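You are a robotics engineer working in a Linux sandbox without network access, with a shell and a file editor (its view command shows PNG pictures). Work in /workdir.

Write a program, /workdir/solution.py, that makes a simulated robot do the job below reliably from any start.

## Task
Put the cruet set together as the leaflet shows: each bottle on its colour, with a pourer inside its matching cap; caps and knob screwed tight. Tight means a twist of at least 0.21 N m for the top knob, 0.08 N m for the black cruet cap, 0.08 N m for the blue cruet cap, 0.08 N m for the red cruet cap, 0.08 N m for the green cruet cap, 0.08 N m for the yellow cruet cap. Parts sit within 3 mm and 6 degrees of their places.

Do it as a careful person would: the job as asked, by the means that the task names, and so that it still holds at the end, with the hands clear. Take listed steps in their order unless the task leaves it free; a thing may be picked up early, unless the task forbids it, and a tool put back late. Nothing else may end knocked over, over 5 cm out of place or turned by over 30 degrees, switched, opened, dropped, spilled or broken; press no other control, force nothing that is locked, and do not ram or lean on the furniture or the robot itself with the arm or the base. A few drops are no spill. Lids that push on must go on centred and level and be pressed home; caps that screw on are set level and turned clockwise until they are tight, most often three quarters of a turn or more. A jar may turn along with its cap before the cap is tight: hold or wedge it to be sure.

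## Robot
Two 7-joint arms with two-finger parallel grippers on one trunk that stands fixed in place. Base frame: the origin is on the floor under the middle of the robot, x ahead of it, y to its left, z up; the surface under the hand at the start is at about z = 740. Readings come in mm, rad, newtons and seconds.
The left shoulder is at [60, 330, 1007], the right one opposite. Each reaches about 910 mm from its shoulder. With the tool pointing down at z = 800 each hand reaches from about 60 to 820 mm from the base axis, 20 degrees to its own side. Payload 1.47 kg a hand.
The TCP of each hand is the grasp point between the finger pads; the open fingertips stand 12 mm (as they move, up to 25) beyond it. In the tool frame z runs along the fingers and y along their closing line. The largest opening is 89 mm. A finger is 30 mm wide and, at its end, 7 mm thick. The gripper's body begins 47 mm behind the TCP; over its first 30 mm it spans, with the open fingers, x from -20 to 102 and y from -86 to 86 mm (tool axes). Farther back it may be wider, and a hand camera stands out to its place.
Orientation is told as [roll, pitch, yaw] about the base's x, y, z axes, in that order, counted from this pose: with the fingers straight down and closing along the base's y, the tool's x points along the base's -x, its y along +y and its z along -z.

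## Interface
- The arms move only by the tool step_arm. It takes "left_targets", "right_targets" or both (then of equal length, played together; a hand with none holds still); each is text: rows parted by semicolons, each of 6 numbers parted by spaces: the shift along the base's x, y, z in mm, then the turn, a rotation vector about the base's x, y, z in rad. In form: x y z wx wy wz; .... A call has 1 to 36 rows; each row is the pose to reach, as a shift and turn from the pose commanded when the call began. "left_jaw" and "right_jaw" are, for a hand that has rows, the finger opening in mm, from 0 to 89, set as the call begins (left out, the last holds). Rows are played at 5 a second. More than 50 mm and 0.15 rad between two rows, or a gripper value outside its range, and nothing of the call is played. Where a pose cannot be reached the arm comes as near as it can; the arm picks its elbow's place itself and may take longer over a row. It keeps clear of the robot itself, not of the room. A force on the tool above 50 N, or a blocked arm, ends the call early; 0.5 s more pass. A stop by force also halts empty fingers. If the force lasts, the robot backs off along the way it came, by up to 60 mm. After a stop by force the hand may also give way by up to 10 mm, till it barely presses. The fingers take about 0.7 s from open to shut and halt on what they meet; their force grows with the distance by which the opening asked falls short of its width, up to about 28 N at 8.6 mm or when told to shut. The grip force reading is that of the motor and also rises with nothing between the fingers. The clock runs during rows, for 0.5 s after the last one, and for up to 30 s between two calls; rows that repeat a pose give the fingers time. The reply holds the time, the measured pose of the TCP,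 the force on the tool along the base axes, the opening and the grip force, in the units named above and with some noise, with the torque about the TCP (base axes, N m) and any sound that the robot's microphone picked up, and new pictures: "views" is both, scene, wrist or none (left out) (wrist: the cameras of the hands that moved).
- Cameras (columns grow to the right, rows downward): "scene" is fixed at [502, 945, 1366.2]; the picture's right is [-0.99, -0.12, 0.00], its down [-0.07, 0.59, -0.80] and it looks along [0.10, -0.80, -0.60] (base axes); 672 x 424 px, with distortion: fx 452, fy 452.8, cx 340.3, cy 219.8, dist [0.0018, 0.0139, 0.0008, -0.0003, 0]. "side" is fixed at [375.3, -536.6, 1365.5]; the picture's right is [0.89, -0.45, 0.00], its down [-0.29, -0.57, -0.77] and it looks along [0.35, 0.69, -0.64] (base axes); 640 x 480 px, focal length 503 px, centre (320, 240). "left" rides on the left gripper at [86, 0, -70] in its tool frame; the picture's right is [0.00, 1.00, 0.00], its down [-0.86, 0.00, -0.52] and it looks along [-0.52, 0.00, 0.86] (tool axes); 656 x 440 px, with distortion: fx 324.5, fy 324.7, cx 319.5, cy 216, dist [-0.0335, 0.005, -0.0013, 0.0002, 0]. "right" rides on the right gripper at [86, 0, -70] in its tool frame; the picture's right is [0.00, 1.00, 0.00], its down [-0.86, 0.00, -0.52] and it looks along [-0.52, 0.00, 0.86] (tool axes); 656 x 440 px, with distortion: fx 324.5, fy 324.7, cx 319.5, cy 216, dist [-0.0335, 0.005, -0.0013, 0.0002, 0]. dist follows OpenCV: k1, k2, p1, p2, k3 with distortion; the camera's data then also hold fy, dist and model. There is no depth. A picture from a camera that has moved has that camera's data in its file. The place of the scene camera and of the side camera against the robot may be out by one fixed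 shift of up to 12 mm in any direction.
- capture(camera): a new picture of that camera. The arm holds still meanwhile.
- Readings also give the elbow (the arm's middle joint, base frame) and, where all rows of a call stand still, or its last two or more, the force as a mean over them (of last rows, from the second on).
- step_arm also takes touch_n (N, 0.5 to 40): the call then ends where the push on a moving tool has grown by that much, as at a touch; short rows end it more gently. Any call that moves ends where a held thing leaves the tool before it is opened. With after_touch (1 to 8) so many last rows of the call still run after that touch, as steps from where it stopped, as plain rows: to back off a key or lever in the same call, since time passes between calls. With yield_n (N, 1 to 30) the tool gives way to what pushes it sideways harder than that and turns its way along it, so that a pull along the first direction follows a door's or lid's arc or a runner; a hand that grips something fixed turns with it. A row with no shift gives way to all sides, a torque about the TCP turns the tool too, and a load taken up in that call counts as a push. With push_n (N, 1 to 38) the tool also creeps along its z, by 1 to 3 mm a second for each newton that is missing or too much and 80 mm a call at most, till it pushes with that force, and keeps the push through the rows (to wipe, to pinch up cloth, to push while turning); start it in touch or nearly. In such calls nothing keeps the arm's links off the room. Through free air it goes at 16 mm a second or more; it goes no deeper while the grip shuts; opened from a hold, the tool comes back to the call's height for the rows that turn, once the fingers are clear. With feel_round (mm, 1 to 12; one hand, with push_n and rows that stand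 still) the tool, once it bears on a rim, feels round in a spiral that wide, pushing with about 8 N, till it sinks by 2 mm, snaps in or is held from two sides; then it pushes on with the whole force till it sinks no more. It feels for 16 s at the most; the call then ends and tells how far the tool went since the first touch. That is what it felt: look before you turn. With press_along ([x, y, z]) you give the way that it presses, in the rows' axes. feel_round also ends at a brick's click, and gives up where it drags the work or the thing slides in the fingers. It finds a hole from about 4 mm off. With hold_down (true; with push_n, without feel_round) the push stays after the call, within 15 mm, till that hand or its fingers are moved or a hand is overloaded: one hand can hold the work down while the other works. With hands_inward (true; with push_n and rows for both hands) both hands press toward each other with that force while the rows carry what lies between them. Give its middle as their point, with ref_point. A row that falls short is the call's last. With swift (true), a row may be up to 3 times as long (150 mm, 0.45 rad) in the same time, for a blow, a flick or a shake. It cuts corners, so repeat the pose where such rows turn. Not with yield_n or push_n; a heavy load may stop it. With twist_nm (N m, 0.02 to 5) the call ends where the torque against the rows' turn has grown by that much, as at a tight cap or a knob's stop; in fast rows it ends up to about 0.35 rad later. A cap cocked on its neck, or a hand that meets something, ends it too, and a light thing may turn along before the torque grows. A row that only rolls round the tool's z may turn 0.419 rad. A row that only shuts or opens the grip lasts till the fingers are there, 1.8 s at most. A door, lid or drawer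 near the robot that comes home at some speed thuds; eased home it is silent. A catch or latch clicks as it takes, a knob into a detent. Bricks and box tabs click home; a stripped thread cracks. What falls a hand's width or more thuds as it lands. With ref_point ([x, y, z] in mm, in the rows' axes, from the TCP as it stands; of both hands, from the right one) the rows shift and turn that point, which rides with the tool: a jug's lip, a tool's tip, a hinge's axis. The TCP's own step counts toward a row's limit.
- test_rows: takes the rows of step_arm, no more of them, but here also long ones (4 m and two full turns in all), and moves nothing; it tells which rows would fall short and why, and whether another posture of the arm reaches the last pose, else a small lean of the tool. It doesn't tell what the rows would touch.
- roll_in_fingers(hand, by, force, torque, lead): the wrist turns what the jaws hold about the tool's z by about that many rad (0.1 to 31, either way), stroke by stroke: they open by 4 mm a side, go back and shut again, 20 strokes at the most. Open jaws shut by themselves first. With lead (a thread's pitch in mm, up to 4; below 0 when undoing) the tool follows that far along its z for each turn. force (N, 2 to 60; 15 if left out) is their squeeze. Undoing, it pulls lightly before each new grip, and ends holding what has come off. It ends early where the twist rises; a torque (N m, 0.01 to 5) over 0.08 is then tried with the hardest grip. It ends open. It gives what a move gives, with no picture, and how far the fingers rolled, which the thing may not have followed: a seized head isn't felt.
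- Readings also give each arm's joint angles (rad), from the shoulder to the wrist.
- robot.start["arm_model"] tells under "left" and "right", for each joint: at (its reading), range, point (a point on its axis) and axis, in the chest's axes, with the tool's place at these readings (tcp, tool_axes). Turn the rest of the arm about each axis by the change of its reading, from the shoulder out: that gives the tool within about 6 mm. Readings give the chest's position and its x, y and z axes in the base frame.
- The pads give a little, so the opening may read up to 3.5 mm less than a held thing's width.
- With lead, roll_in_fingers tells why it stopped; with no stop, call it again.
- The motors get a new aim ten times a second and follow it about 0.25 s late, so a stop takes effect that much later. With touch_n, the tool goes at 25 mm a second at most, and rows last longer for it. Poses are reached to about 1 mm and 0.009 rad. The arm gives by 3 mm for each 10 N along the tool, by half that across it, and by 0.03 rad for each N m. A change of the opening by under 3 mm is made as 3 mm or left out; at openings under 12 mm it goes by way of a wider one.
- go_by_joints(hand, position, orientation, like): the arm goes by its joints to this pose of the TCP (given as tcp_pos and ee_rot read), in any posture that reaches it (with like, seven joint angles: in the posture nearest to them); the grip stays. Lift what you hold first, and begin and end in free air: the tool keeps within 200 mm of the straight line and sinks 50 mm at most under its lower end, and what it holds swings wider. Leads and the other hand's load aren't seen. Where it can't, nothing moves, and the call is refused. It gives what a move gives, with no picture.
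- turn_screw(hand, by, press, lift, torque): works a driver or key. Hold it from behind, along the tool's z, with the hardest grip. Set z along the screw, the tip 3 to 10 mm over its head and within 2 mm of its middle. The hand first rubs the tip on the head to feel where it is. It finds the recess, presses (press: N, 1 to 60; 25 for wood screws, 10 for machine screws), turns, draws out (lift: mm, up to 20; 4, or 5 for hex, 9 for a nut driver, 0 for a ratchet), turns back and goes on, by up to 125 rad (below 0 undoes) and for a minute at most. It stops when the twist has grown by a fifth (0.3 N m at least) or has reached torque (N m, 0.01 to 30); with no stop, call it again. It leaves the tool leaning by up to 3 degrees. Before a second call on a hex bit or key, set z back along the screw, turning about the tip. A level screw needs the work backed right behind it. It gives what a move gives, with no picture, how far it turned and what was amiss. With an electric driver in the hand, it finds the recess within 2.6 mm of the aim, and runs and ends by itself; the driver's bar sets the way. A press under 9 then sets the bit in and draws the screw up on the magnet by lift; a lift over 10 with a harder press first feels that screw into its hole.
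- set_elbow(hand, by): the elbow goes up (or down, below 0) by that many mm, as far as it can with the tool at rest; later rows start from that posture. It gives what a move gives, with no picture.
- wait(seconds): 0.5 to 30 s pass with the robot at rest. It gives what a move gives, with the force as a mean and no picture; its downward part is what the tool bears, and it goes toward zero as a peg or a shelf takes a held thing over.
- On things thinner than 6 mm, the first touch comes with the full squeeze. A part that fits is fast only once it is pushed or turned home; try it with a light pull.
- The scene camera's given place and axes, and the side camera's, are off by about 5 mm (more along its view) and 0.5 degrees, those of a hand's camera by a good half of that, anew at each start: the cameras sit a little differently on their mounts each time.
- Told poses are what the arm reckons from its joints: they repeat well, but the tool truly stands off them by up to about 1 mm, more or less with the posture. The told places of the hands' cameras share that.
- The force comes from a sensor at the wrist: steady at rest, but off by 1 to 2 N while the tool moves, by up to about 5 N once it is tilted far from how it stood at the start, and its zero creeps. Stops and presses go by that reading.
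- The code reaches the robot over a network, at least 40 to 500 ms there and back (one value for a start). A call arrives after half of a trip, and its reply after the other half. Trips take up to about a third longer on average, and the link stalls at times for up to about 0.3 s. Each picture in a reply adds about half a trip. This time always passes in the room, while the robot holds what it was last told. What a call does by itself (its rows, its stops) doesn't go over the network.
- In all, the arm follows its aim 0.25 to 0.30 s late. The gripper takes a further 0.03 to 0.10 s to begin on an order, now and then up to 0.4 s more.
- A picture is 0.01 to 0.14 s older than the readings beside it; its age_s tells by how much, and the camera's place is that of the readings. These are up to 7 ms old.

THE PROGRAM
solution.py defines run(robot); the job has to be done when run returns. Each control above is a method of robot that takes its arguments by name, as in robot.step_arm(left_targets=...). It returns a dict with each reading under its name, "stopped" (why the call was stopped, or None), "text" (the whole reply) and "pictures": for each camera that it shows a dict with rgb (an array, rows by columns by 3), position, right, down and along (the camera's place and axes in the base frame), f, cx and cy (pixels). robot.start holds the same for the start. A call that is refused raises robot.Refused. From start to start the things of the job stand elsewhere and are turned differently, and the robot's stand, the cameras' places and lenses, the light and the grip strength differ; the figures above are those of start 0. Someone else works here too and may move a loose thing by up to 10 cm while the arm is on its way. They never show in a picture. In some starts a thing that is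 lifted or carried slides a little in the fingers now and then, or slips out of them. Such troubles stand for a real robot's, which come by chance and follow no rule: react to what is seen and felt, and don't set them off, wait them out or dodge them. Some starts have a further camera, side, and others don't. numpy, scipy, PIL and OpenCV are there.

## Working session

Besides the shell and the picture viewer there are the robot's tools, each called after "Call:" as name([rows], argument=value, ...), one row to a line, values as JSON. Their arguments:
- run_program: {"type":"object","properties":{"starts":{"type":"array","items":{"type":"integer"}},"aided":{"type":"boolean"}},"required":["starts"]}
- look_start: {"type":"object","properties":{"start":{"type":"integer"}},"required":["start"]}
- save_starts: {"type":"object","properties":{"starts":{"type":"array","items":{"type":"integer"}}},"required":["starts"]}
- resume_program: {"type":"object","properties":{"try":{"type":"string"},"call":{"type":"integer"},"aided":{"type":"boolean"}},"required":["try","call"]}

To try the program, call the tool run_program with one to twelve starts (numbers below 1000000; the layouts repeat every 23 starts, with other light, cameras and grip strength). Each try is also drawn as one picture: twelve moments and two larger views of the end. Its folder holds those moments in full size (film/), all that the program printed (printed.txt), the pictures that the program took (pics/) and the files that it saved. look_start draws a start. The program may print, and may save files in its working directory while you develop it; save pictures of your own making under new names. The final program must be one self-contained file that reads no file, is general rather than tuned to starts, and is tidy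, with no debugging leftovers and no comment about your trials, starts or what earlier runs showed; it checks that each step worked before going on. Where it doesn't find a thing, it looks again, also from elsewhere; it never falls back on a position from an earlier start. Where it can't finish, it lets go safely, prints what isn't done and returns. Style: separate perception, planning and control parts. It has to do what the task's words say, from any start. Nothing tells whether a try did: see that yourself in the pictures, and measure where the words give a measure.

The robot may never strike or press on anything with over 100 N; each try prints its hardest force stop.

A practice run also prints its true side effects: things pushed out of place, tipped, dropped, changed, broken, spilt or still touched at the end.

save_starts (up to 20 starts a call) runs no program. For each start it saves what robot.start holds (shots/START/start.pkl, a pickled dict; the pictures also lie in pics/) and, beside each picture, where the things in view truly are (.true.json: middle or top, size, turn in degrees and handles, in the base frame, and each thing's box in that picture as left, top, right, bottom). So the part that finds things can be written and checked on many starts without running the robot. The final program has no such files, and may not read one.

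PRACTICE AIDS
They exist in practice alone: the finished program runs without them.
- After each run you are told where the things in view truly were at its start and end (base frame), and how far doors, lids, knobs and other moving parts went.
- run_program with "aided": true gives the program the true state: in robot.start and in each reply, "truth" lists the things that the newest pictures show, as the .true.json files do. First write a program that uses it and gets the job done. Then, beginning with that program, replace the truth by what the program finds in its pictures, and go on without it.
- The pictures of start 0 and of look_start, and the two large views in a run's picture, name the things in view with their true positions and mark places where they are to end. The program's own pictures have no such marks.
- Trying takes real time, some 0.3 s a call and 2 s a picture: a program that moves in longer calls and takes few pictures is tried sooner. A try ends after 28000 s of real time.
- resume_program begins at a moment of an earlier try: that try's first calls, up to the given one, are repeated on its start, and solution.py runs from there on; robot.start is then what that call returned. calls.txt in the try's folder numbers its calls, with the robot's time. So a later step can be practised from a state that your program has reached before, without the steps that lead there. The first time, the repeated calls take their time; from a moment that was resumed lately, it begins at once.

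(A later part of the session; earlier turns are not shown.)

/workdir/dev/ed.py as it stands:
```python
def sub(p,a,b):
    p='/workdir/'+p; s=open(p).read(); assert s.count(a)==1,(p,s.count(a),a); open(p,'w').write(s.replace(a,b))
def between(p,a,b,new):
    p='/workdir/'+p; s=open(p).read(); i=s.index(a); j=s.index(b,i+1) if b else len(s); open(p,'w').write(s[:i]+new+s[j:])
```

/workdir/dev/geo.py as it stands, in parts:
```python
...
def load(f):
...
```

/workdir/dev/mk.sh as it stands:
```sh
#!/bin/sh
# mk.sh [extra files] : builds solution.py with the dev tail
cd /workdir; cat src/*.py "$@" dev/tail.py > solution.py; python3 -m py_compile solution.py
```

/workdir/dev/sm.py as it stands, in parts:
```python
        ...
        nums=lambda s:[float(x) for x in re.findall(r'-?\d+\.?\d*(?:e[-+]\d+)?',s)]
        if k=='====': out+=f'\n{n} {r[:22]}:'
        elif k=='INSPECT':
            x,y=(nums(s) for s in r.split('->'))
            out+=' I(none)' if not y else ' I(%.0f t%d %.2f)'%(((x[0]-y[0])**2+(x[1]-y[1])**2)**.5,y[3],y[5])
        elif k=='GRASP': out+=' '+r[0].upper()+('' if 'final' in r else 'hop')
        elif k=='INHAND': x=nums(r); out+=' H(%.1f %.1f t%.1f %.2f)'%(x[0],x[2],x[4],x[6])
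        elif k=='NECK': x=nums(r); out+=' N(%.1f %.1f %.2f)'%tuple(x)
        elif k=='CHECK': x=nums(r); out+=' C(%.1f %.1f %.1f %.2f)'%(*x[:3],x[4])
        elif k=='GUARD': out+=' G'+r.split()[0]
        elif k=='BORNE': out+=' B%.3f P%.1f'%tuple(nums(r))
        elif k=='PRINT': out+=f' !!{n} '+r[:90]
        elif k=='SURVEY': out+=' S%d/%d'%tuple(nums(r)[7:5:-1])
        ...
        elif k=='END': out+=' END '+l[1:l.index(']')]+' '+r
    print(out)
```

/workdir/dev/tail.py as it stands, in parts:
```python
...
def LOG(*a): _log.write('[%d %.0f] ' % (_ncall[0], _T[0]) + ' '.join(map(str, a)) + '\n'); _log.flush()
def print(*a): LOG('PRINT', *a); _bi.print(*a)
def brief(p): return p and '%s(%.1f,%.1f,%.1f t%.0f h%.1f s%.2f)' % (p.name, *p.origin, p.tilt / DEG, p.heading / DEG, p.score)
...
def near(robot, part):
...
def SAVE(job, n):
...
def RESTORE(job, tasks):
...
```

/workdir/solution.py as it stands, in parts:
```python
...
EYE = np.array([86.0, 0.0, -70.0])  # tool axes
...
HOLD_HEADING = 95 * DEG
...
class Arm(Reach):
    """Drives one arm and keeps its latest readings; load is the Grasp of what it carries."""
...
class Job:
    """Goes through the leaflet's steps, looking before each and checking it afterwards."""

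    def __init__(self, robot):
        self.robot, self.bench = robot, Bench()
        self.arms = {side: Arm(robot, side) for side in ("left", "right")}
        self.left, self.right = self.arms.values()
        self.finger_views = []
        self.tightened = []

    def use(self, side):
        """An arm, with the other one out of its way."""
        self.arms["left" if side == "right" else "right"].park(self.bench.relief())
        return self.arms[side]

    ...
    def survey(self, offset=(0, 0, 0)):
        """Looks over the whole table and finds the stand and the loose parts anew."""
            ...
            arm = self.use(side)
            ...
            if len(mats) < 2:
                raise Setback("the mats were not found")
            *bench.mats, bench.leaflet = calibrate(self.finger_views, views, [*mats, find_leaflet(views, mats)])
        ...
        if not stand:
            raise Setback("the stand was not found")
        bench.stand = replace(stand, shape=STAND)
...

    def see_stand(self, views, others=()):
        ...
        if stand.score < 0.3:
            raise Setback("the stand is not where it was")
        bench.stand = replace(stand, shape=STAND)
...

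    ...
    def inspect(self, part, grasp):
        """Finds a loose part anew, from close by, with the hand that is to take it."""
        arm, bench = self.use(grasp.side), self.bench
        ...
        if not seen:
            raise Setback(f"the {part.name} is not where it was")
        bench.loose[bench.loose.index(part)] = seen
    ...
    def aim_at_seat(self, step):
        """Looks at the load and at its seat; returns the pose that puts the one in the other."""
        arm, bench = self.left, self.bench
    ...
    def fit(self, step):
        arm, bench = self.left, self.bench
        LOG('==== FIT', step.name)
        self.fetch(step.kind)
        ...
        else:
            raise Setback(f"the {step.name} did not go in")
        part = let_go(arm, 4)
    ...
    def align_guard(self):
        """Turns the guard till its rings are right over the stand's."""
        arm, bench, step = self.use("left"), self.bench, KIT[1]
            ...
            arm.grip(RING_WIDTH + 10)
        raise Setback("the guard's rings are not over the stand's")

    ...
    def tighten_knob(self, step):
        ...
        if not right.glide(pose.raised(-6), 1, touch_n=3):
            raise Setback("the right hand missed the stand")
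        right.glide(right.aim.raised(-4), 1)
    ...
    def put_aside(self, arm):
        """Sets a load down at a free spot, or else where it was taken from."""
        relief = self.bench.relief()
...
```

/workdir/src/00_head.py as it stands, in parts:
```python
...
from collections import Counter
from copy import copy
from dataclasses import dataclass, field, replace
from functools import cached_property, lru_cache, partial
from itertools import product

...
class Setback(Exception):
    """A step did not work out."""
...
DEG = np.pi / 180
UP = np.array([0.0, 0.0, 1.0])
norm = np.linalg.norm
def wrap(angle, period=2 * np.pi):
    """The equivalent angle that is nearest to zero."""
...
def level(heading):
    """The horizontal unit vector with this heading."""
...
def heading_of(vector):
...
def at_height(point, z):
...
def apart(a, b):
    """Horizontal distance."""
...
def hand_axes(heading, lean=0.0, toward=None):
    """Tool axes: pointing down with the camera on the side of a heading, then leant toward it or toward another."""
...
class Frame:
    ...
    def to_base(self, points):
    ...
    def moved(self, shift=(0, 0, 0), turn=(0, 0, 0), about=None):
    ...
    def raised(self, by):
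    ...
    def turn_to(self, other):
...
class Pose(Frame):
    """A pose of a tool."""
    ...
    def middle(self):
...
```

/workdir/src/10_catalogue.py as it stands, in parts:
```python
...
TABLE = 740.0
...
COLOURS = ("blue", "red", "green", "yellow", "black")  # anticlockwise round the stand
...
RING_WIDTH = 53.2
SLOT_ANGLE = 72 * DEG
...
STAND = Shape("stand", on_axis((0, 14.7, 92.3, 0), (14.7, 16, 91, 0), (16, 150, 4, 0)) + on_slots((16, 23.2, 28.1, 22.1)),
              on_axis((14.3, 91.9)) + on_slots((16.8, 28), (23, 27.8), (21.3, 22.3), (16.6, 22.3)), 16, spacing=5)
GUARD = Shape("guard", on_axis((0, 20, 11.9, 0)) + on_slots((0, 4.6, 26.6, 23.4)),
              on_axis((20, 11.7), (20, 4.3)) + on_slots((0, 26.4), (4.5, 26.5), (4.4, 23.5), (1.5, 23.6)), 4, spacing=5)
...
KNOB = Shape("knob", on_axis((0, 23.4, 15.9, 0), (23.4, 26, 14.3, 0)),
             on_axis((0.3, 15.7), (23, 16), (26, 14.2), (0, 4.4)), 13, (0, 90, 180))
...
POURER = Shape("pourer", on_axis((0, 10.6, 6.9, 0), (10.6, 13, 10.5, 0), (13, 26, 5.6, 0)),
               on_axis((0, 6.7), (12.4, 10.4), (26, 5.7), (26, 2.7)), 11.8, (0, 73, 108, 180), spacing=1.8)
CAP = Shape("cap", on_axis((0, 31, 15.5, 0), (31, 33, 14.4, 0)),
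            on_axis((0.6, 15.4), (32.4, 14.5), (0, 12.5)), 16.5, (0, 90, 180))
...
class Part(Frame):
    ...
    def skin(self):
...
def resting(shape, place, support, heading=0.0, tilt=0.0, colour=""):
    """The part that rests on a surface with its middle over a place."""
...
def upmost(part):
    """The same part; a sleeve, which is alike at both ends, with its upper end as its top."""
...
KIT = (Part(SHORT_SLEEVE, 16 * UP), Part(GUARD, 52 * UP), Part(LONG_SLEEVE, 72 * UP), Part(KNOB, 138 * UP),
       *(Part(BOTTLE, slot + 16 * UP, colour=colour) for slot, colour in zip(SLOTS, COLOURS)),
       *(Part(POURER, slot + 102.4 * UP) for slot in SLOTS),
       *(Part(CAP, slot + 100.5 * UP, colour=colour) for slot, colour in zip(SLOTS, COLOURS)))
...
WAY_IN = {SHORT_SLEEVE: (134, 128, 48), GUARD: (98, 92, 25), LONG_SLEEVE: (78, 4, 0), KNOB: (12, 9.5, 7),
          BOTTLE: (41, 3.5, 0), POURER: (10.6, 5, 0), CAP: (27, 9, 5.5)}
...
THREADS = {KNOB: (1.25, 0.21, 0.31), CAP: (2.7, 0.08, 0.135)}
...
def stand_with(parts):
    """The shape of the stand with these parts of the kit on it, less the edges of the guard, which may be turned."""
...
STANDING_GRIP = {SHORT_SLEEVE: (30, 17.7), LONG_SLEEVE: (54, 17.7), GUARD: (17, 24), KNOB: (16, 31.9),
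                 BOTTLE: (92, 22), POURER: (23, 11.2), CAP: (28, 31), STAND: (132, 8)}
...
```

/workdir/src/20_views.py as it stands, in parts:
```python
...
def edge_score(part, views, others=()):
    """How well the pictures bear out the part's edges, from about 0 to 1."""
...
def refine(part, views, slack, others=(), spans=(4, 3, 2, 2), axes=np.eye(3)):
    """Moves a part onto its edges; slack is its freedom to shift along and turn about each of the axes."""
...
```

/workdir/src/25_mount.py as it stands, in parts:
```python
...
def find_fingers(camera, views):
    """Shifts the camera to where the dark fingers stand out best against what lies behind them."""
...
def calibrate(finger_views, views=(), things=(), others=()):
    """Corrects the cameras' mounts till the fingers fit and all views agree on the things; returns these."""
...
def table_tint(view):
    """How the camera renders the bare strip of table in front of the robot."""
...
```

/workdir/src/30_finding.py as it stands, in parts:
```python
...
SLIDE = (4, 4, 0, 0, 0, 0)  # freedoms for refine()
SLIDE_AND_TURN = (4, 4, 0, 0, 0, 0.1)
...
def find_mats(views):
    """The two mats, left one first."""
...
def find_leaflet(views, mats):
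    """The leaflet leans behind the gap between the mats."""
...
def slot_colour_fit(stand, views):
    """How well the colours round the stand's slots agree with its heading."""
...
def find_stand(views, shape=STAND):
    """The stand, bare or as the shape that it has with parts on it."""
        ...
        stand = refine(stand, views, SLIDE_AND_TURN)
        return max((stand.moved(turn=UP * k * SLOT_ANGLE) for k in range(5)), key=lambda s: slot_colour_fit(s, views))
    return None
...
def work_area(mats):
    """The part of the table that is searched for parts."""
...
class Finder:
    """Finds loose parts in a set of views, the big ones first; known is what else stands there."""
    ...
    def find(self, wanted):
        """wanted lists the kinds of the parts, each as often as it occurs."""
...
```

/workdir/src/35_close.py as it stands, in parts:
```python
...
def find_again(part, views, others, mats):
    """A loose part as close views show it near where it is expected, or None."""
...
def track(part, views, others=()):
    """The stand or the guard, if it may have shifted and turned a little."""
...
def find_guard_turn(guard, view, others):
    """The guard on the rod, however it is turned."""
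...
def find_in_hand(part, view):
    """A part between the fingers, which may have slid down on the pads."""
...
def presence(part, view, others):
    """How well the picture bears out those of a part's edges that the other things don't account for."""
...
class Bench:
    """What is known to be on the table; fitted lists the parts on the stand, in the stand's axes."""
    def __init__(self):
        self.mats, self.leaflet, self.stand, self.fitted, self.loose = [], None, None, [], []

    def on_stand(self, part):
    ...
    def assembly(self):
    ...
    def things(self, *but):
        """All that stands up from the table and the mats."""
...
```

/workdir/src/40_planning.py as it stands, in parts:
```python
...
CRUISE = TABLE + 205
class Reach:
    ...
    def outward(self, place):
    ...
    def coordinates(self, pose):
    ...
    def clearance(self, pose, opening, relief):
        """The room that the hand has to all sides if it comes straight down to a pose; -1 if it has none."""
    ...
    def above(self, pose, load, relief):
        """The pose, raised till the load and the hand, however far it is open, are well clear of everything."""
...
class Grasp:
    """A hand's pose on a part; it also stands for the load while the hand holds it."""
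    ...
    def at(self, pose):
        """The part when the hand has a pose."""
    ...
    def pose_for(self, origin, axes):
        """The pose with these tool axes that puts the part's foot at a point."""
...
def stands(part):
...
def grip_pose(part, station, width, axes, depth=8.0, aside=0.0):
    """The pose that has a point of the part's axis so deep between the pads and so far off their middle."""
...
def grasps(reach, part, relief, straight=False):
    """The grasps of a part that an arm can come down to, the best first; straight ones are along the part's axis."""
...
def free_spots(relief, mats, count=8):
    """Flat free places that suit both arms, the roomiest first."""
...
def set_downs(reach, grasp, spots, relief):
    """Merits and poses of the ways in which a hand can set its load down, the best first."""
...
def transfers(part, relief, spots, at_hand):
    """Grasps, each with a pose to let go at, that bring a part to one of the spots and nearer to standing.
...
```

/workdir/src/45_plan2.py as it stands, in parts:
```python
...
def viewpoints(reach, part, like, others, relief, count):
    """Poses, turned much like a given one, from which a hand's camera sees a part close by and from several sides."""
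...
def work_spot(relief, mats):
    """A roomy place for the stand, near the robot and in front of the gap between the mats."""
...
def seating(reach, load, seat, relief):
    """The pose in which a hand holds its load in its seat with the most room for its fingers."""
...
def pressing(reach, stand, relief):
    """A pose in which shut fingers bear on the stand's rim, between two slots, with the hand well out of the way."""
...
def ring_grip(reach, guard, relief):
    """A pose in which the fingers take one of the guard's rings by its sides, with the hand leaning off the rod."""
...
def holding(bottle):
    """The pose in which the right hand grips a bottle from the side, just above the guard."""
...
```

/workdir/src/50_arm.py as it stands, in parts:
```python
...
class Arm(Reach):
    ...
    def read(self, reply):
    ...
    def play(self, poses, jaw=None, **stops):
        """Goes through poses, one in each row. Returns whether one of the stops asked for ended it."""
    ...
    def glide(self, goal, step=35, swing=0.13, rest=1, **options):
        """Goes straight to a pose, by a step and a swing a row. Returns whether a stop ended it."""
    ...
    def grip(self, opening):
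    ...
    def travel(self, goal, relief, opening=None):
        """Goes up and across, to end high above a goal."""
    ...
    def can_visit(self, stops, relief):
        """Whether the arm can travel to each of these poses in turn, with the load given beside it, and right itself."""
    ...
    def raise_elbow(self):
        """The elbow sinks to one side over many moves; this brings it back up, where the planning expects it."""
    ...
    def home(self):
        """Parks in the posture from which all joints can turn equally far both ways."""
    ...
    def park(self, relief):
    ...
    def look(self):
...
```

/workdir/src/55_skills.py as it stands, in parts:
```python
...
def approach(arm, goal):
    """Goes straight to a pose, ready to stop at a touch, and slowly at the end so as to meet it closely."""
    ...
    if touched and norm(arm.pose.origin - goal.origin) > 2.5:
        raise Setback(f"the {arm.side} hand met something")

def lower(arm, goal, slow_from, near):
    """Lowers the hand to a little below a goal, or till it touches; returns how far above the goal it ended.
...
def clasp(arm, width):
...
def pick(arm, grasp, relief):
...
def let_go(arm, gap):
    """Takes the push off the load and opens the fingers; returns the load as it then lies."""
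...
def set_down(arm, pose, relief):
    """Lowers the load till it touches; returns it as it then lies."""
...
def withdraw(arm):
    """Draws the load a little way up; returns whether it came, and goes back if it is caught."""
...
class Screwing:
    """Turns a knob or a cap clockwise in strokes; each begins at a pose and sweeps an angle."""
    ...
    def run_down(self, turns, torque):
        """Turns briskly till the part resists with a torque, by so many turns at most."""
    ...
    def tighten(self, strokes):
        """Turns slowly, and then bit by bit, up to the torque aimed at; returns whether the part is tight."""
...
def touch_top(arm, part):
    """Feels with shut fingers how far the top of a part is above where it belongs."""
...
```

```bash
cd /workdir && cat > src/60_job.py <<'EOF'
# --------------------------------------------------------------------------------------------
# The job: looking
# --------------------------------------------------------------------------------------------

# Where each camera goes to see the whole table (x, y, the hand's lean in degrees), and how these
# places are shifted from one survey to the next.
SURVEY = {"left": [(470, 600, 36), (670, 600, 33), (670, 380, 33), (670, 160, 33), (470, 160, 36), (470, 380, 36)],
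          "right": [(470, -240, 36), (690, -240, 33), (690, -110, 33), (670, 20, 33), (470, 20, 36), (470, -110, 36)]}
SURVEY_SHIFTS = [(0, 0, 0), (-30, -60, 0), (15, 60, 0)]


class Lookout:
    """Moves the cameras about and keeps the bench up to date."""

    def __init__(self, robot):
        self.robot, self.bench = robot, Bench()
        self.arms = {side: Arm(robot, side) for side in ("left", "right")}
        self.left, self.right = self.arms.values()
        self.finger_views = []
        self.survey_shifts = cycle(SURVEY_SHIFTS)

    def use(self, side):
        """An arm, with the other one out of its way."""
        self.arms["left" if side == "right" else "right"].park(self.bench.relief())
        return self.arms[side]

    def look_from(self, arm, pose, opening=None):
        arm.travel(pose, self.bench.relief(), opening)
        if arm.aim.origin[2] > pose.origin[2] + 5 and arm.glide(pose, touch_n=4):
            raise Setback(f"the {arm.side} hand met something")
        return arm.look()

    def calibrate_cameras(self):
        finger_views = []
        for arm in self.arms.values():
            arm.home()
        for arm in self.arms.values():
            arm.glide(Pose(np.array([380, arm.shoulder[1], 930]), hand_axes(0.0, 25 * DEG)), jaw=0)
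            views = [arm.look()]
            arm.grip(89)
            views.append(arm.look())
            find_fingers(arm.camera, views)
            calibrate(views)
            arm.camera.tint = table_tint(views[0])
            finger_views += views
        self.finger_views = finger_views

    def sweep(self):
        """Views of the whole table."""
        shift, views = next(self.survey_shifts), []
        for side in ("right", "left"):
            arm = self.use(side)
            for x, y, lean in SURVEY[side]:
                eye = np.array([x, y, TABLE + 315]) + shift
                axes = hand_axes(arm.outward(eye), lean * DEG)
                views.append(self.look_from(arm, Pose(eye - axes @ EYE, axes), 89))
        return views

    def survey(self):
        """Finds the stand and the loose parts anew; returns whether it found all."""
        bench, views = self.bench, self.sweep()
        if not bench.mats:
            mats = find_mats(views)
            if len(mats) < 2:
                raise Setback("the mats were not found")
            *bench.mats, bench.leaflet = calibrate(self.finger_views, views, [*mats, find_leaflet(views, mats)])
        stand = find_stand(views, stand_with(tuple(bench.fitted)))
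        if not stand:
            raise Setback("the stand was not found")
        bench.stand = replace(stand, shape=STAND)
        wanted = [part.kind for part in KIT[len(bench.fitted):]]
        bench.loose = [upmost(part) for part in Finder(views, [stand, bench.leaflet], bench.mats, work_area(bench.mats)).find(wanted)]
        LOG('SURVEY', brief(stand), len(wanted), len(bench.loose), *map(brief, bench.loose))
        return len(bench.loose) == len(wanted)

    def see_stand(self, view, others=()):
        """Takes the stand's place from a view."""
        bench = self.bench
        stand = track(bench.assembly(), [view], [*bench.loose, *others])
        if stand.score < 0.35:
            LOG('LOST', brief(stand))
            raise Setback("the stand is not where it was")
        bench.stand = replace(stand, shape=STAND)
        bench.stand = refine(bench.stand, [view], SLIDE_AND_TURN, [*bench.things(bench.stand), *others], (3, 2, 2))
        LOG('STAND', brief(stand), brief(bench.stand))

    def look_at_stand(self, step=KIT[0], twist=0):
        """A view with the left camera over a seat on the stand; the twist is in degrees."""
        arm, place = self.left, self.bench.on_stand(step).origin
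        axes = hand_axes(arm.outward(place) + twist * DEG)
        view = self.look_from(arm, Pose(at_height(place, CRUISE) - axes @ [35, 0, 0], axes), 89)
        self.see_stand(view)
        return view

    def inspect(self, part, grasp):
        """Finds a loose part anew, from close by, with the hand that is to take it."""
        arm, bench = self.use(grasp.side), self.bench
        poses = viewpoints(arm, part, grasp.pose, bench.things(part), bench.relief(), 2 if stands(part) else 3)
        seen = find_again(part, [self.look_from(arm, pose, 89) for pose in poses], bench.things(part), bench.mats)
        LOG('INSPECT', brief(part), '->', brief(seen)); near(self.robot, part)
        if not seen:
            raise Setback(f"the {part.name} is not where it was")
        bench.loose[bench.loose.index(part)] = seen
        return seen

    def see_load(self, view):
        """Takes the height of the left hand's load in its fingers, and the stand's place, from a view."""
        arm = self.left
        held = arm.load.at(arm.pose)
        arm.load = replace(arm.load, part=find_in_hand(held, view), pose=arm.pose)
        LOG('INHAND', arm.load.part.origin[2] - held.origin[2], brief(held)); near(self.robot, held)
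        self.see_stand(view, [arm.load.part])

    def is_seated(self, step):
        """Whether a part of the kit is in its seat. A pourer hardly shows there, so it is felt for."""
        bench = self.bench
        self.use("left")
        for twist in (0, 70, -70):
            view = self.look_at_stand(step, twist)
            seat, rise = bench.on_stand(step), 6 if step.shape is KNOB else 0
            if step.shape is POURER:
                return abs(touch_top(self.left, seat)) < 2
            seen = refine(seat.raised(rise), [view], (2, 2, 4, 0, 0, 0.1), bench.things(), (6, 4, 3, 2))
            if step.shape is GUARD:
                seen = find_guard_turn(seat, view, bench.things())
            LOG('CHECK', step.name, seen.origin - seat.origin, '%.2f' % presence(seen, view, bench.things())); near(self.robot, seat)
            if (presence(seen, view, bench.things()) > (0.45 if step.shape is GUARD else 0.25)
                    and apart(seen.origin, seat.origin) < 3 and abs(seen.origin[2] - seat.origin[2]) < (10 if step.shape in THREADS else 4)):
                return True
        return False


# --------------------------------------------------------------------------------------------
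# The job: fetching
# --------------------------------------------------------------------------------------------

class Fetcher(Lookout):
    """Moves loose things about."""

    def choose(self, part, at_hand=None, keep_off=None):
        """The best grasp of a part that an arm can carry out, with a pose to let go at; that is None if it can go to its seat."""
        bench, relief = self.bench, self.bench.relief(part)
        if stands(part) and keep_off is None:
            for grasp in grasps(self.left, part, relief, straight=True)[:12]:
                if self.use("left").can_visit([(grasp.pose, None)], bench.relief()):
                    return grasp, None
        spots = free_spots(bench.relief(part, keep_off=keep_off), bench.mats)
        for grasp, release in transfers(part, relief, spots, at_hand)[:60]:
            if self.use(grasp.side).can_visit([(grasp.pose, None), (release, grasp)], relief):
                return grasp, release
        return None, None

    def take(self, part, keep_off=None):
        """Looks closely at a part and picks it up. Returns it as it then is: in the left hand, or set down in a better way.

        Returns None if it cannot be taken.
        """
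        bench = self.bench
        for arm in self.arms.values():
            if arm.wound_up:
                arm.park(bench.relief())
        grasp, _ = self.choose(part, None, keep_off)
        if grasp:
            part = self.inspect(part, grasp)
            self.arms[grasp.side].raise_elbow()
            grasp, release = self.choose(part, grasp.side, keep_off)
        if not grasp:
            return None
        arm = self.arms[grasp.side]
        LOG('GRASP', arm.side, '%.1f' % grasp.merit, grasp.opening, arm.coordinates(grasp.pose), arm.coordinates(release) if release else 'final')
        pick(arm, grasp, bench.relief())
        bench.loose.remove(part)
        if release:
            part = upmost(set_down(arm, release, bench.relief()))
            bench.loose.append(part)
        return part

    def make_room(self, place):
        """Moves one of the loose parts round a place away from it."""
        for part in sorted(self.bench.loose, key=lambda part: apart(part.middle, place) - part.shape.radius):
            if 10 < apart(part.middle, place) < 150 + part.shape.radius and self.take(part, keep_off=place):
                return
        raise Setback("there is no room for the hand")

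    def fetch(self, step):
        """Gets a part for this step into the left hand, upright."""
        for _ in range(7):
            parts = [part for part in self.bench.loose if part.kind == step.kind]
            if not parts:
                raise Setback(f"the {step.name} was not found")
            parts.sort(key=lambda part: 300 * part.tilt + apart(part.origin, self.left.shoulder))
            if not any(map(self.take, parts)):
                self.make_room(parts[0].middle)
            if self.left.load:
                return
        raise Setback(f"the {step.name} could not be stood up")

    def put_aside(self, arm):
        """Sets a load down at a free spot, or else where it was taken from."""
        relief = self.bench.relief(keep_off=self.bench.stand.origin)
        for spot in free_spots(relief, self.bench.mats):
            for _, pose in set_downs(arm, arm.load, [spot], relief)[:3]:
                if arm.can_visit([(pose, arm.load)], relief):
                    set_down(arm, pose, relief)
                    return
        lower(arm, arm.aim.raised(TABLE - arm.load.at(arm.aim).skin()[:, 2].min()), 16, 3)
        let_go(arm, 6)

    def clear_hands(self):
        """Lets go of everything and parks both hands."""
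        for arm in sorted(self.arms.values(), key=lambda arm: not arm.load):
            if arm.load and withdraw(arm):
                self.put_aside(arm)
            arm.load = None
            if arm.squeeze > 5:
                arm.grip(arm.opening + 8)
            arm.park(self.bench.relief())

    def draw_up_stand(self):
        """Brings the stand to where both hands can work on it, by its rod or by its knob."""
        bench = self.bench
        self.look_at_stand()
        if bench.work_spot is None or apart(bench.work_spot, bench.stand.origin) > 45:
            bench.work_spot = work_spot(bench.relief(bench.stand, *bench.fitted), bench.mats)
            LOG('SPOT', bench.work_spot)
            if apart(bench.work_spot, bench.stand.origin) > 30:
                arm, handle = self.use("left"), bench.on_stand(KIT[3]) if bench.fitted else bench.stand
                station, width = STANDING_GRIP[handle.shape]
                pose = grip_pose(handle, station, width, hand_axes(arm.outward(handle.origin)))
                pick(arm, Grasp("left", bench.assembly(), pose, width, 44), bench.relief())
                stand = set_down(arm, arm.load.pose_for(bench.work_spot, pose.axes), bench.relief(bench.stand, *bench.fitted))
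                bench.stand = resting(STAND, stand.origin, TABLE, stand.heading)
                self.look_at_stand()


# --------------------------------------------------------------------------------------------
# The job: the leaflet's steps
# --------------------------------------------------------------------------------------------

class Assembler(Fetcher):
    """Goes through the leaflet's steps, looking before each and checking it afterwards."""
    SETBACKS_A_TASK, SETBACKS_IN_ALL = 6, 24

    def __init__(self, robot):
        super().__init__(robot)
        self.tightened, self.setbacks = [], 0

    def set_up_stand(self):
        bench = self.bench
        self.draw_up_stand()
        views = [self.look_at_stand(twist=twist) for twist in (45, 135, -45, -135)]
        bench.stand, = calibrate(self.finger_views, views, [bench.stand], bench.loose)
        LOG('CAL', brief(bench.stand), self.left.camera.shift, self.left.camera.turn * 1000)

    def aim_at_seat(self, step):
        """Looks at the load and at its seat; returns the pose that puts the one in the other."""
        arm, bench = self.left, self.bench
        goal = seating(arm, arm.load, bench.on_stand(step), bench.relief())
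        beside = goal.moved(-45 * goal.axes[:, 0] + (WAY_IN[step.shape][0] + 20) * UP)
        view = self.look_from(arm, arm.above(beside, arm.load, bench.relief()))
        self.see_load(view)
        seat = bench.on_stand(step)
        if step.shape in (POURER, CAP):
            below = KIT[KIT.index(step) - 5]
            neck = refine(bench.on_stand(below), [view], SLIDE, [arm.load.part, *bench.things(below)], (6, 4, 3, 2))
            LOG('NECK', (neck.origin - seat.origin)[:2], neck.score)
            if apart(neck.origin, seat.origin) < 3:
                seat = replace(seat, origin=at_height(neck.origin, seat.origin[2]))
        return seating(arm, arm.load, seat, bench.relief())

    def insert(self, step, feel):
        """Lowers the load into its seat, if need be feeling round for it; returns whether it is in."""
        arm, (entry, inside, rest) = self.left, WAY_IN[step.shape]

        def height():
            return arm.load.at(arm.pose).origin[2] - self.bench.on_stand(step).origin[2]

        goal = self.aim_at_seat(step).raised(rest)
        arm.travel(goal, self.bench.relief())
        if not -2.5 < lower(arm, goal, entry - rest + 7, inside - rest) < min(3, inside - rest):
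            self.see_load(arm.look())
        if feel and inside < height() < entry + 4:
            arm.play([arm.aim] * 3, feel_round=4, push_n=6)
            lower(arm, arm.aim.raised(rest - height()), entry, 2)
        return height() < inside

    def fit(self, step):
        arm, bench = self.left, self.bench
        LOG('==== FIT', step.name)
        if not (self.setbacks and self.is_seated(step)):
            self.fetch(step)
            if not any(self.insert(step, feel) or not withdraw(arm) for feel in (False, True, True)):
                raise Setback(f"the {step.name} did not go in")
            part = let_go(arm, 4)
            if step.shape in THREADS:
                begin = grip_pose(part, *STANDING_GRIP[step.shape], hand_axes(arm.outward(part.origin) + 2.3))
                Screwing(arm, step.shape, begin, 4.6).run_down(1 if step.shape is KNOB else 2.1, 0.06)
            if not self.is_seated(step):
                raise Setback(f"the {step.name} is not in its seat")
        bench.fitted.append(step)

    def align_guard(self):
        """Turns the guard till its rings are right over the stand's."""
        arm, bench, step = self.use("left"), self.bench, KIT[1]
        for _ in range(4):
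            view = self.look_at_stand()
            seat = bench.on_stand(step)
            guard = find_guard_turn(seat, view, bench.things(step))
            error = wrap(guard.heading - seat.heading, SLOT_ANGLE)
            LOG('GUARD', '%.1f' % (error / DEG), brief(guard)); near(self.robot, guard); near(self.robot, bench.stand)
            if abs(error) < 1.2 * DEG:
                return
            pose = ring_grip(arm, guard, bench.relief(step))
            arm.travel(pose, bench.relief(), RING_WIDTH + 10)
            approach(arm, pose)
            clasp(arm, RING_WIDTH)
            arm.play([pose.moved(turn=-UP * angle, about=seat.origin) for angle in np.linspace(0, error, 8)])
            arm.grip(RING_WIDTH + 10)
        raise Setback("the guard's rings are not over the stand's")

    def hold_stand(self):
        """Presses the stand down with the right hand."""
        bench = self.bench
        for _ in range(3):
            pose = pressing(self.right, bench.stand, bench.relief())
            if self.right.clearance(pose.raised(2), 0, bench.relief()) < 0:
                self.make_room(pose.to_base(-80 * UP))
        arm = self.use("right")
        arm.travel(pose, bench.relief(), 0)
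        approach(arm, pose.raised(6))
        if not arm.glide(pose.raised(-6), 1, touch_n=3):
            raise Setback("the right hand missed the stand")
        arm.glide(arm.aim.raised(-4), 1)

    def check_tight(self, part, screwing, strokes):
        if not screwing.tighten(strokes):
            raise Setback(f"the {part.name} did not get tight")
        if abs(touch_top(self.left, part)) > 2:
            raise Setback(f"the {part.name} is not screwed home")

    def tighten_knob(self):
        LOG('==== TIGHTEN knob')
        arm, bench = self.left, self.bench
        self.draw_up_stand()
        self.hold_stand()
        self.look_at_stand()
        knob = bench.on_stand(KIT[3])
        begin = grip_pose(knob.raised(4), *STANDING_GRIP[KNOB], hand_axes(arm.outward(knob.origin) + 2.3))
        arm.travel(begin, bench.relief(), 42)
        approach(arm, begin)
        screwing = Screwing(arm, KNOB, begin, 4.6)
        screwing.run_down(8, 0.09)
        self.check_tight(knob, screwing, 3)
        self.clear_hands()

    def turn_stand(self, angle):
        """Turns the stand clockwise by its knob, lifted just enough to be free of the table."""
        arm, bench = self.left, self.bench
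        knob = bench.on_stand(KIT[3])
        begin = grip_pose(knob, *STANDING_GRIP[KNOB], hand_axes(arm.outward(knob.origin) + angle / 2))
        arm.travel(begin, bench.relief(), 42)
        approach(arm, begin)
        clasp(arm, STANDING_GRIP[KNOB][1])
        arm.glide(begin.raised(4.5), 2)
        arm.glide(begin.moved(4.5 * UP, -UP * angle), swing=0.1, twist_nm=0.2)
        arm.glide(Pose(begin.origin, arm.aim.axes), 2)
        arm.grip(42)
        bench.stand = bench.stand.moved(turn=UP * begin.turn_to(arm.pose))

    def present_cap(self):
        """Turns the stand till a bottle with a loose cap faces the right hand; returns that cap."""
        for _ in range(5):
            self.draw_up_stand()
            ahead = {step: (self.bench.stand.heading + heading_of(-step.origin) - HOLD_HEADING + 0.2) % (2 * np.pi) - 0.2
                     for step in KIT if step.shape is CAP and step not in self.tightened}
            step = min(ahead, key=ahead.get)
            LOG('AHEAD', ahead[step])
            if ahead[step] < 0.2:
                return step
            self.turn_stand(min(ahead[step], 3))
        raise Setback("the stand did not turn")

    def tighten_cap(self):
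        LOG('==== TIGHTEN cap')
        left, right, bench, step = self.left, self.right, self.bench, self.present_cap()
        cap = bench.on_stand(step)
        hold = holding(replace(cap, origin=at_height(cap.origin, bench.stand.middle[2])))
        ready = hold.moved(-70 * level(HOLD_HEADING))
        if norm(right.pose.origin - ready.origin) > 30:
            self.use("right").travel(ready, bench.relief(), 60)
        approach(right, ready)
        approach(right, hold)
        clasp(right, 41)
        axes = hand_axes(HOLD_HEADING)
        view = self.look_from(left, Pose(at_height(cap.origin, CRUISE) - axes @ [20, 0, 0], axes), 42)
        seen = refine(cap, [view], SLIDE, bench.things(step), (8, 6, 4, 3, 2))
        LOG('CAP', seen.origin - cap.origin, seen.score); near(self.robot, cap)
        begin = grip_pose(seen, *STANDING_GRIP[CAP], hand_axes(HOLD_HEADING + 45 * DEG))
        left.glide(replace(begin, origin=at_height(begin.origin, CRUISE)))
        approach(left, begin)
        self.check_tight(seen, Screwing(left, CAP, begin, 90 * DEG), 14)
        self.tightened.append(step)
        right.grip(60)
        right.glide(ready, 15)

    def tasks(self):
        """What is to be done, in order: a description and the method for it."""
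        yield "set the stand up", self.set_up_stand
        for step in KIT:
            yield f"fit the {step.name}", partial(self.fit, step)
            if step.shape is KNOB:
                yield "tighten the knob", self.tighten_knob
            if step.shape in (GUARD, KNOB):
                yield "align the guard", self.align_guard
        for _ in COLOURS:
            yield "tighten a cap", self.tighten_cap

    def get_bearings(self):
        if not self.finger_views:
            self.calibrate_cameras()
        if self.setbacks:
            self.clear_hands()
        if not self.survey() and not self.setbacks:
            self.survey()

    def run(self):
        """Does the tasks; after a setback it lets go, looks over the table and takes the task up again."""
        tasks, total = RESTORE(self, list(self.tasks())), 0
        while tasks and self.setbacks < self.SETBACKS_A_TASK and total < self.SETBACKS_IN_ALL:
            try:
                if self.setbacks or not self.bench.stand:
                    self.get_bearings()
                SAVE(self, len(tasks))
                tasks[0][1]()
                tasks, self.setbacks = tasks[1:], 0
            except (Setback, self.robot.Refused) as setback:
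                print(f"Setback on trying to {tasks[0][0]}: {setback}")
                self.setbacks, total = self.setbacks + 1, total + 1
        for _ in range(3):
            with suppress(Setback, self.robot.Refused):
                self.clear_hands()
                break
        print("Not done: " + "; ".join(name for name, _ in tasks) if tasks else "The cruet set is assembled.")


def run(robot):
    Assembler(robot).run()
EOF
cat > /tmp/e.py <<'EOF'
exec(open('/workdir/dev/ed.py').read())
sub('src/00_head.py','from copy import copy','from contextlib import suppress\nfrom copy import copy')
sub('src/00_head.py','from itertools import product','from itertools import cycle, product')
sub('src/35_close.py','''self.fitted, self.loose = [], None, None, [], []''','''self.fitted, self.loose = [], None, None, [], []
        self.work_spot = None''')
sub('src/30_finding.py','''        return max((stand.moved(turn=UP * k * SLOT_ANGLE) for k in range(5)), key=lambda s: slot_colour_fit(s, views))''','''        turns = [stand.moved(turn=UP * k * SLOT_ANGLE) for k in range(5)]
        return refine(max(turns, key=lambda s: slot_colour_fit(s, views) + edge_score(s, views)), views, SLIDE_AND_TURN)''')
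sub('dev/sm.py',"elif k=='INHAND': x=nums(r); out+=' H(%.1f %.1f t%.1f %.2f)'%(x[0],x[2],x[4],x[6])","elif k=='INHAND': x=nums(r); out+=' H%.0f'%x[0] if abs(x[0])>.1 else ' h'")
sub('dev/sm.py',"elif k=='NECK': x=nums(r); out+=' N(%.1f %.1f %.2f)'%tuple(x)","elif k=='NECK': x=nums(r); out+=' N(%.1f %.1f %.2f)'%tuple(x) if x[2]<.45 or x[0]**2+x[1]**2>4 else ''")
sub('dev/sm.py',"out+=' C(%.1f %.1f %.1f %.2f)'%(*x[:3],x[4])","out+=' C(%.1f %.1f %.1f %.2f)'%tuple(x) if x[3]<.38 or x[0]**2+x[1]**2>4 or abs(x[2]-6*('knob' in r))>2.8 else ''")
sub('dev/sm.py',"elif k=='BORNE': out+=' B%.3f P%.1f'%tuple(nums(r))","elif k in('BORNE','PROUD','AHEAD'): out+=' %s%.2f'%(k[0],nums(r)[0]) if k!='PROUD' or abs(nums(r)[0])>.8 else ''\n        elif k=='.' and ' by=' in r: out+=' e'")
sub('dev/sm.py',"out+=' I(none)' if not y else ' I(%.0f t%d %.2f)'%(((x[0]-y[0])**2+(x[1]-y[1])**2)**.5,y[3],y[5])","d=y and ((x[0]-y[0])**2+(x[1]-y[1])**2)**.5\n            out+=' I(none)' if not y else ' I(%.0f t%d %.2f)'%(d,y[3],y[5]) if d>3 or y[3]>3 or y[5]<.42 else ''")
sub('dev/sm.py',"out+=f'\\n{n} {r[:22]}:'","out+=f' |{n} '+r.replace('FIT ','').replace('TIGHTEN ','T').replace(' sleeve','').replace(' bottle','B').replace(' cap','C').replace('pourer','P')")
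sub('dev/sm.py',"out+=' '+r[0].upper()+('' if 'final' in r else 'hop')","out+='' if 'final' in r else ' '+r[0].upper()")
sub('dev/sm.py',"out+=f' !!{n} '+r[:90]","out+=f' !!{n} '+r.split(': ',1)[-1][:90]")
sub('dev/sm.py',"    print(out)","    print(re.sub(r' \\|\\d+ \\w+( [LR])?(?= \\|)','',re.sub(r'(\\|\\d+ (?:short|guard)[^|]*?) h h',r'\\1 h',out).replace(' h |',' |')))")
EOF
python3 /tmp/e.py; dev/mk.sh
```

```text
(no output)
```

```bash
cd /workdir && cat > /tmp/e.py <<'EOF'
exec(open('/workdir/dev/ed.py').read())
between('src/60_job.py','    def insert(self','    def fit(self','''    def off_seat(self, step):
        """How far the load is from its seat."""
        return self.left.load.at(self.left.pose).origin - self.bench.on_stand(step).origin

    def insert(self, step):
        """Lowers the load into its seat. If it stops on a rim, it aims anew and then also feels round for the hole."""
        arm, (entry, inside, rest) = self.left, WAY_IN[step.shape]
        for attempt in range(3):
            goal = self.aim_at_seat(step).raised(rest)
            arm.travel(goal, self.bench.relief())
            if abs(lower(arm, goal, entry - rest + 7, 1.5)) > 2.5:
                self.see_load(arm.look())
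            if attempt and inside < self.off_seat(step)[2] < entry + 4:
                arm.play([arm.aim] * 3, feel_round=4, push_n=6)
                lower(arm, arm.aim.raised(rest - self.off_seat(step)[2]), entry, 1.5)
                self.see_load(arm.look())
            off = self.off_seat(step)
            if (off[2] < inside and norm(off[:2]) < 5) or not withdraw(arm):
                return
        raise Setback(f"the {step.name} did not go in")

''')
sub('src/60_job.py','''            if not any(self.insert(step, feel) or not withdraw(arm) for feel in (False, True, True)):
                raise Setback(f"the {step.name} did not go in")
''','''            self.insert(step)
''')
EOF
python3 /tmp/e.py; dev/mk.sh; python3 -m pyflakes solution.py 2>&1 | head
```

```text
python3.13: No module named pyflakes
```

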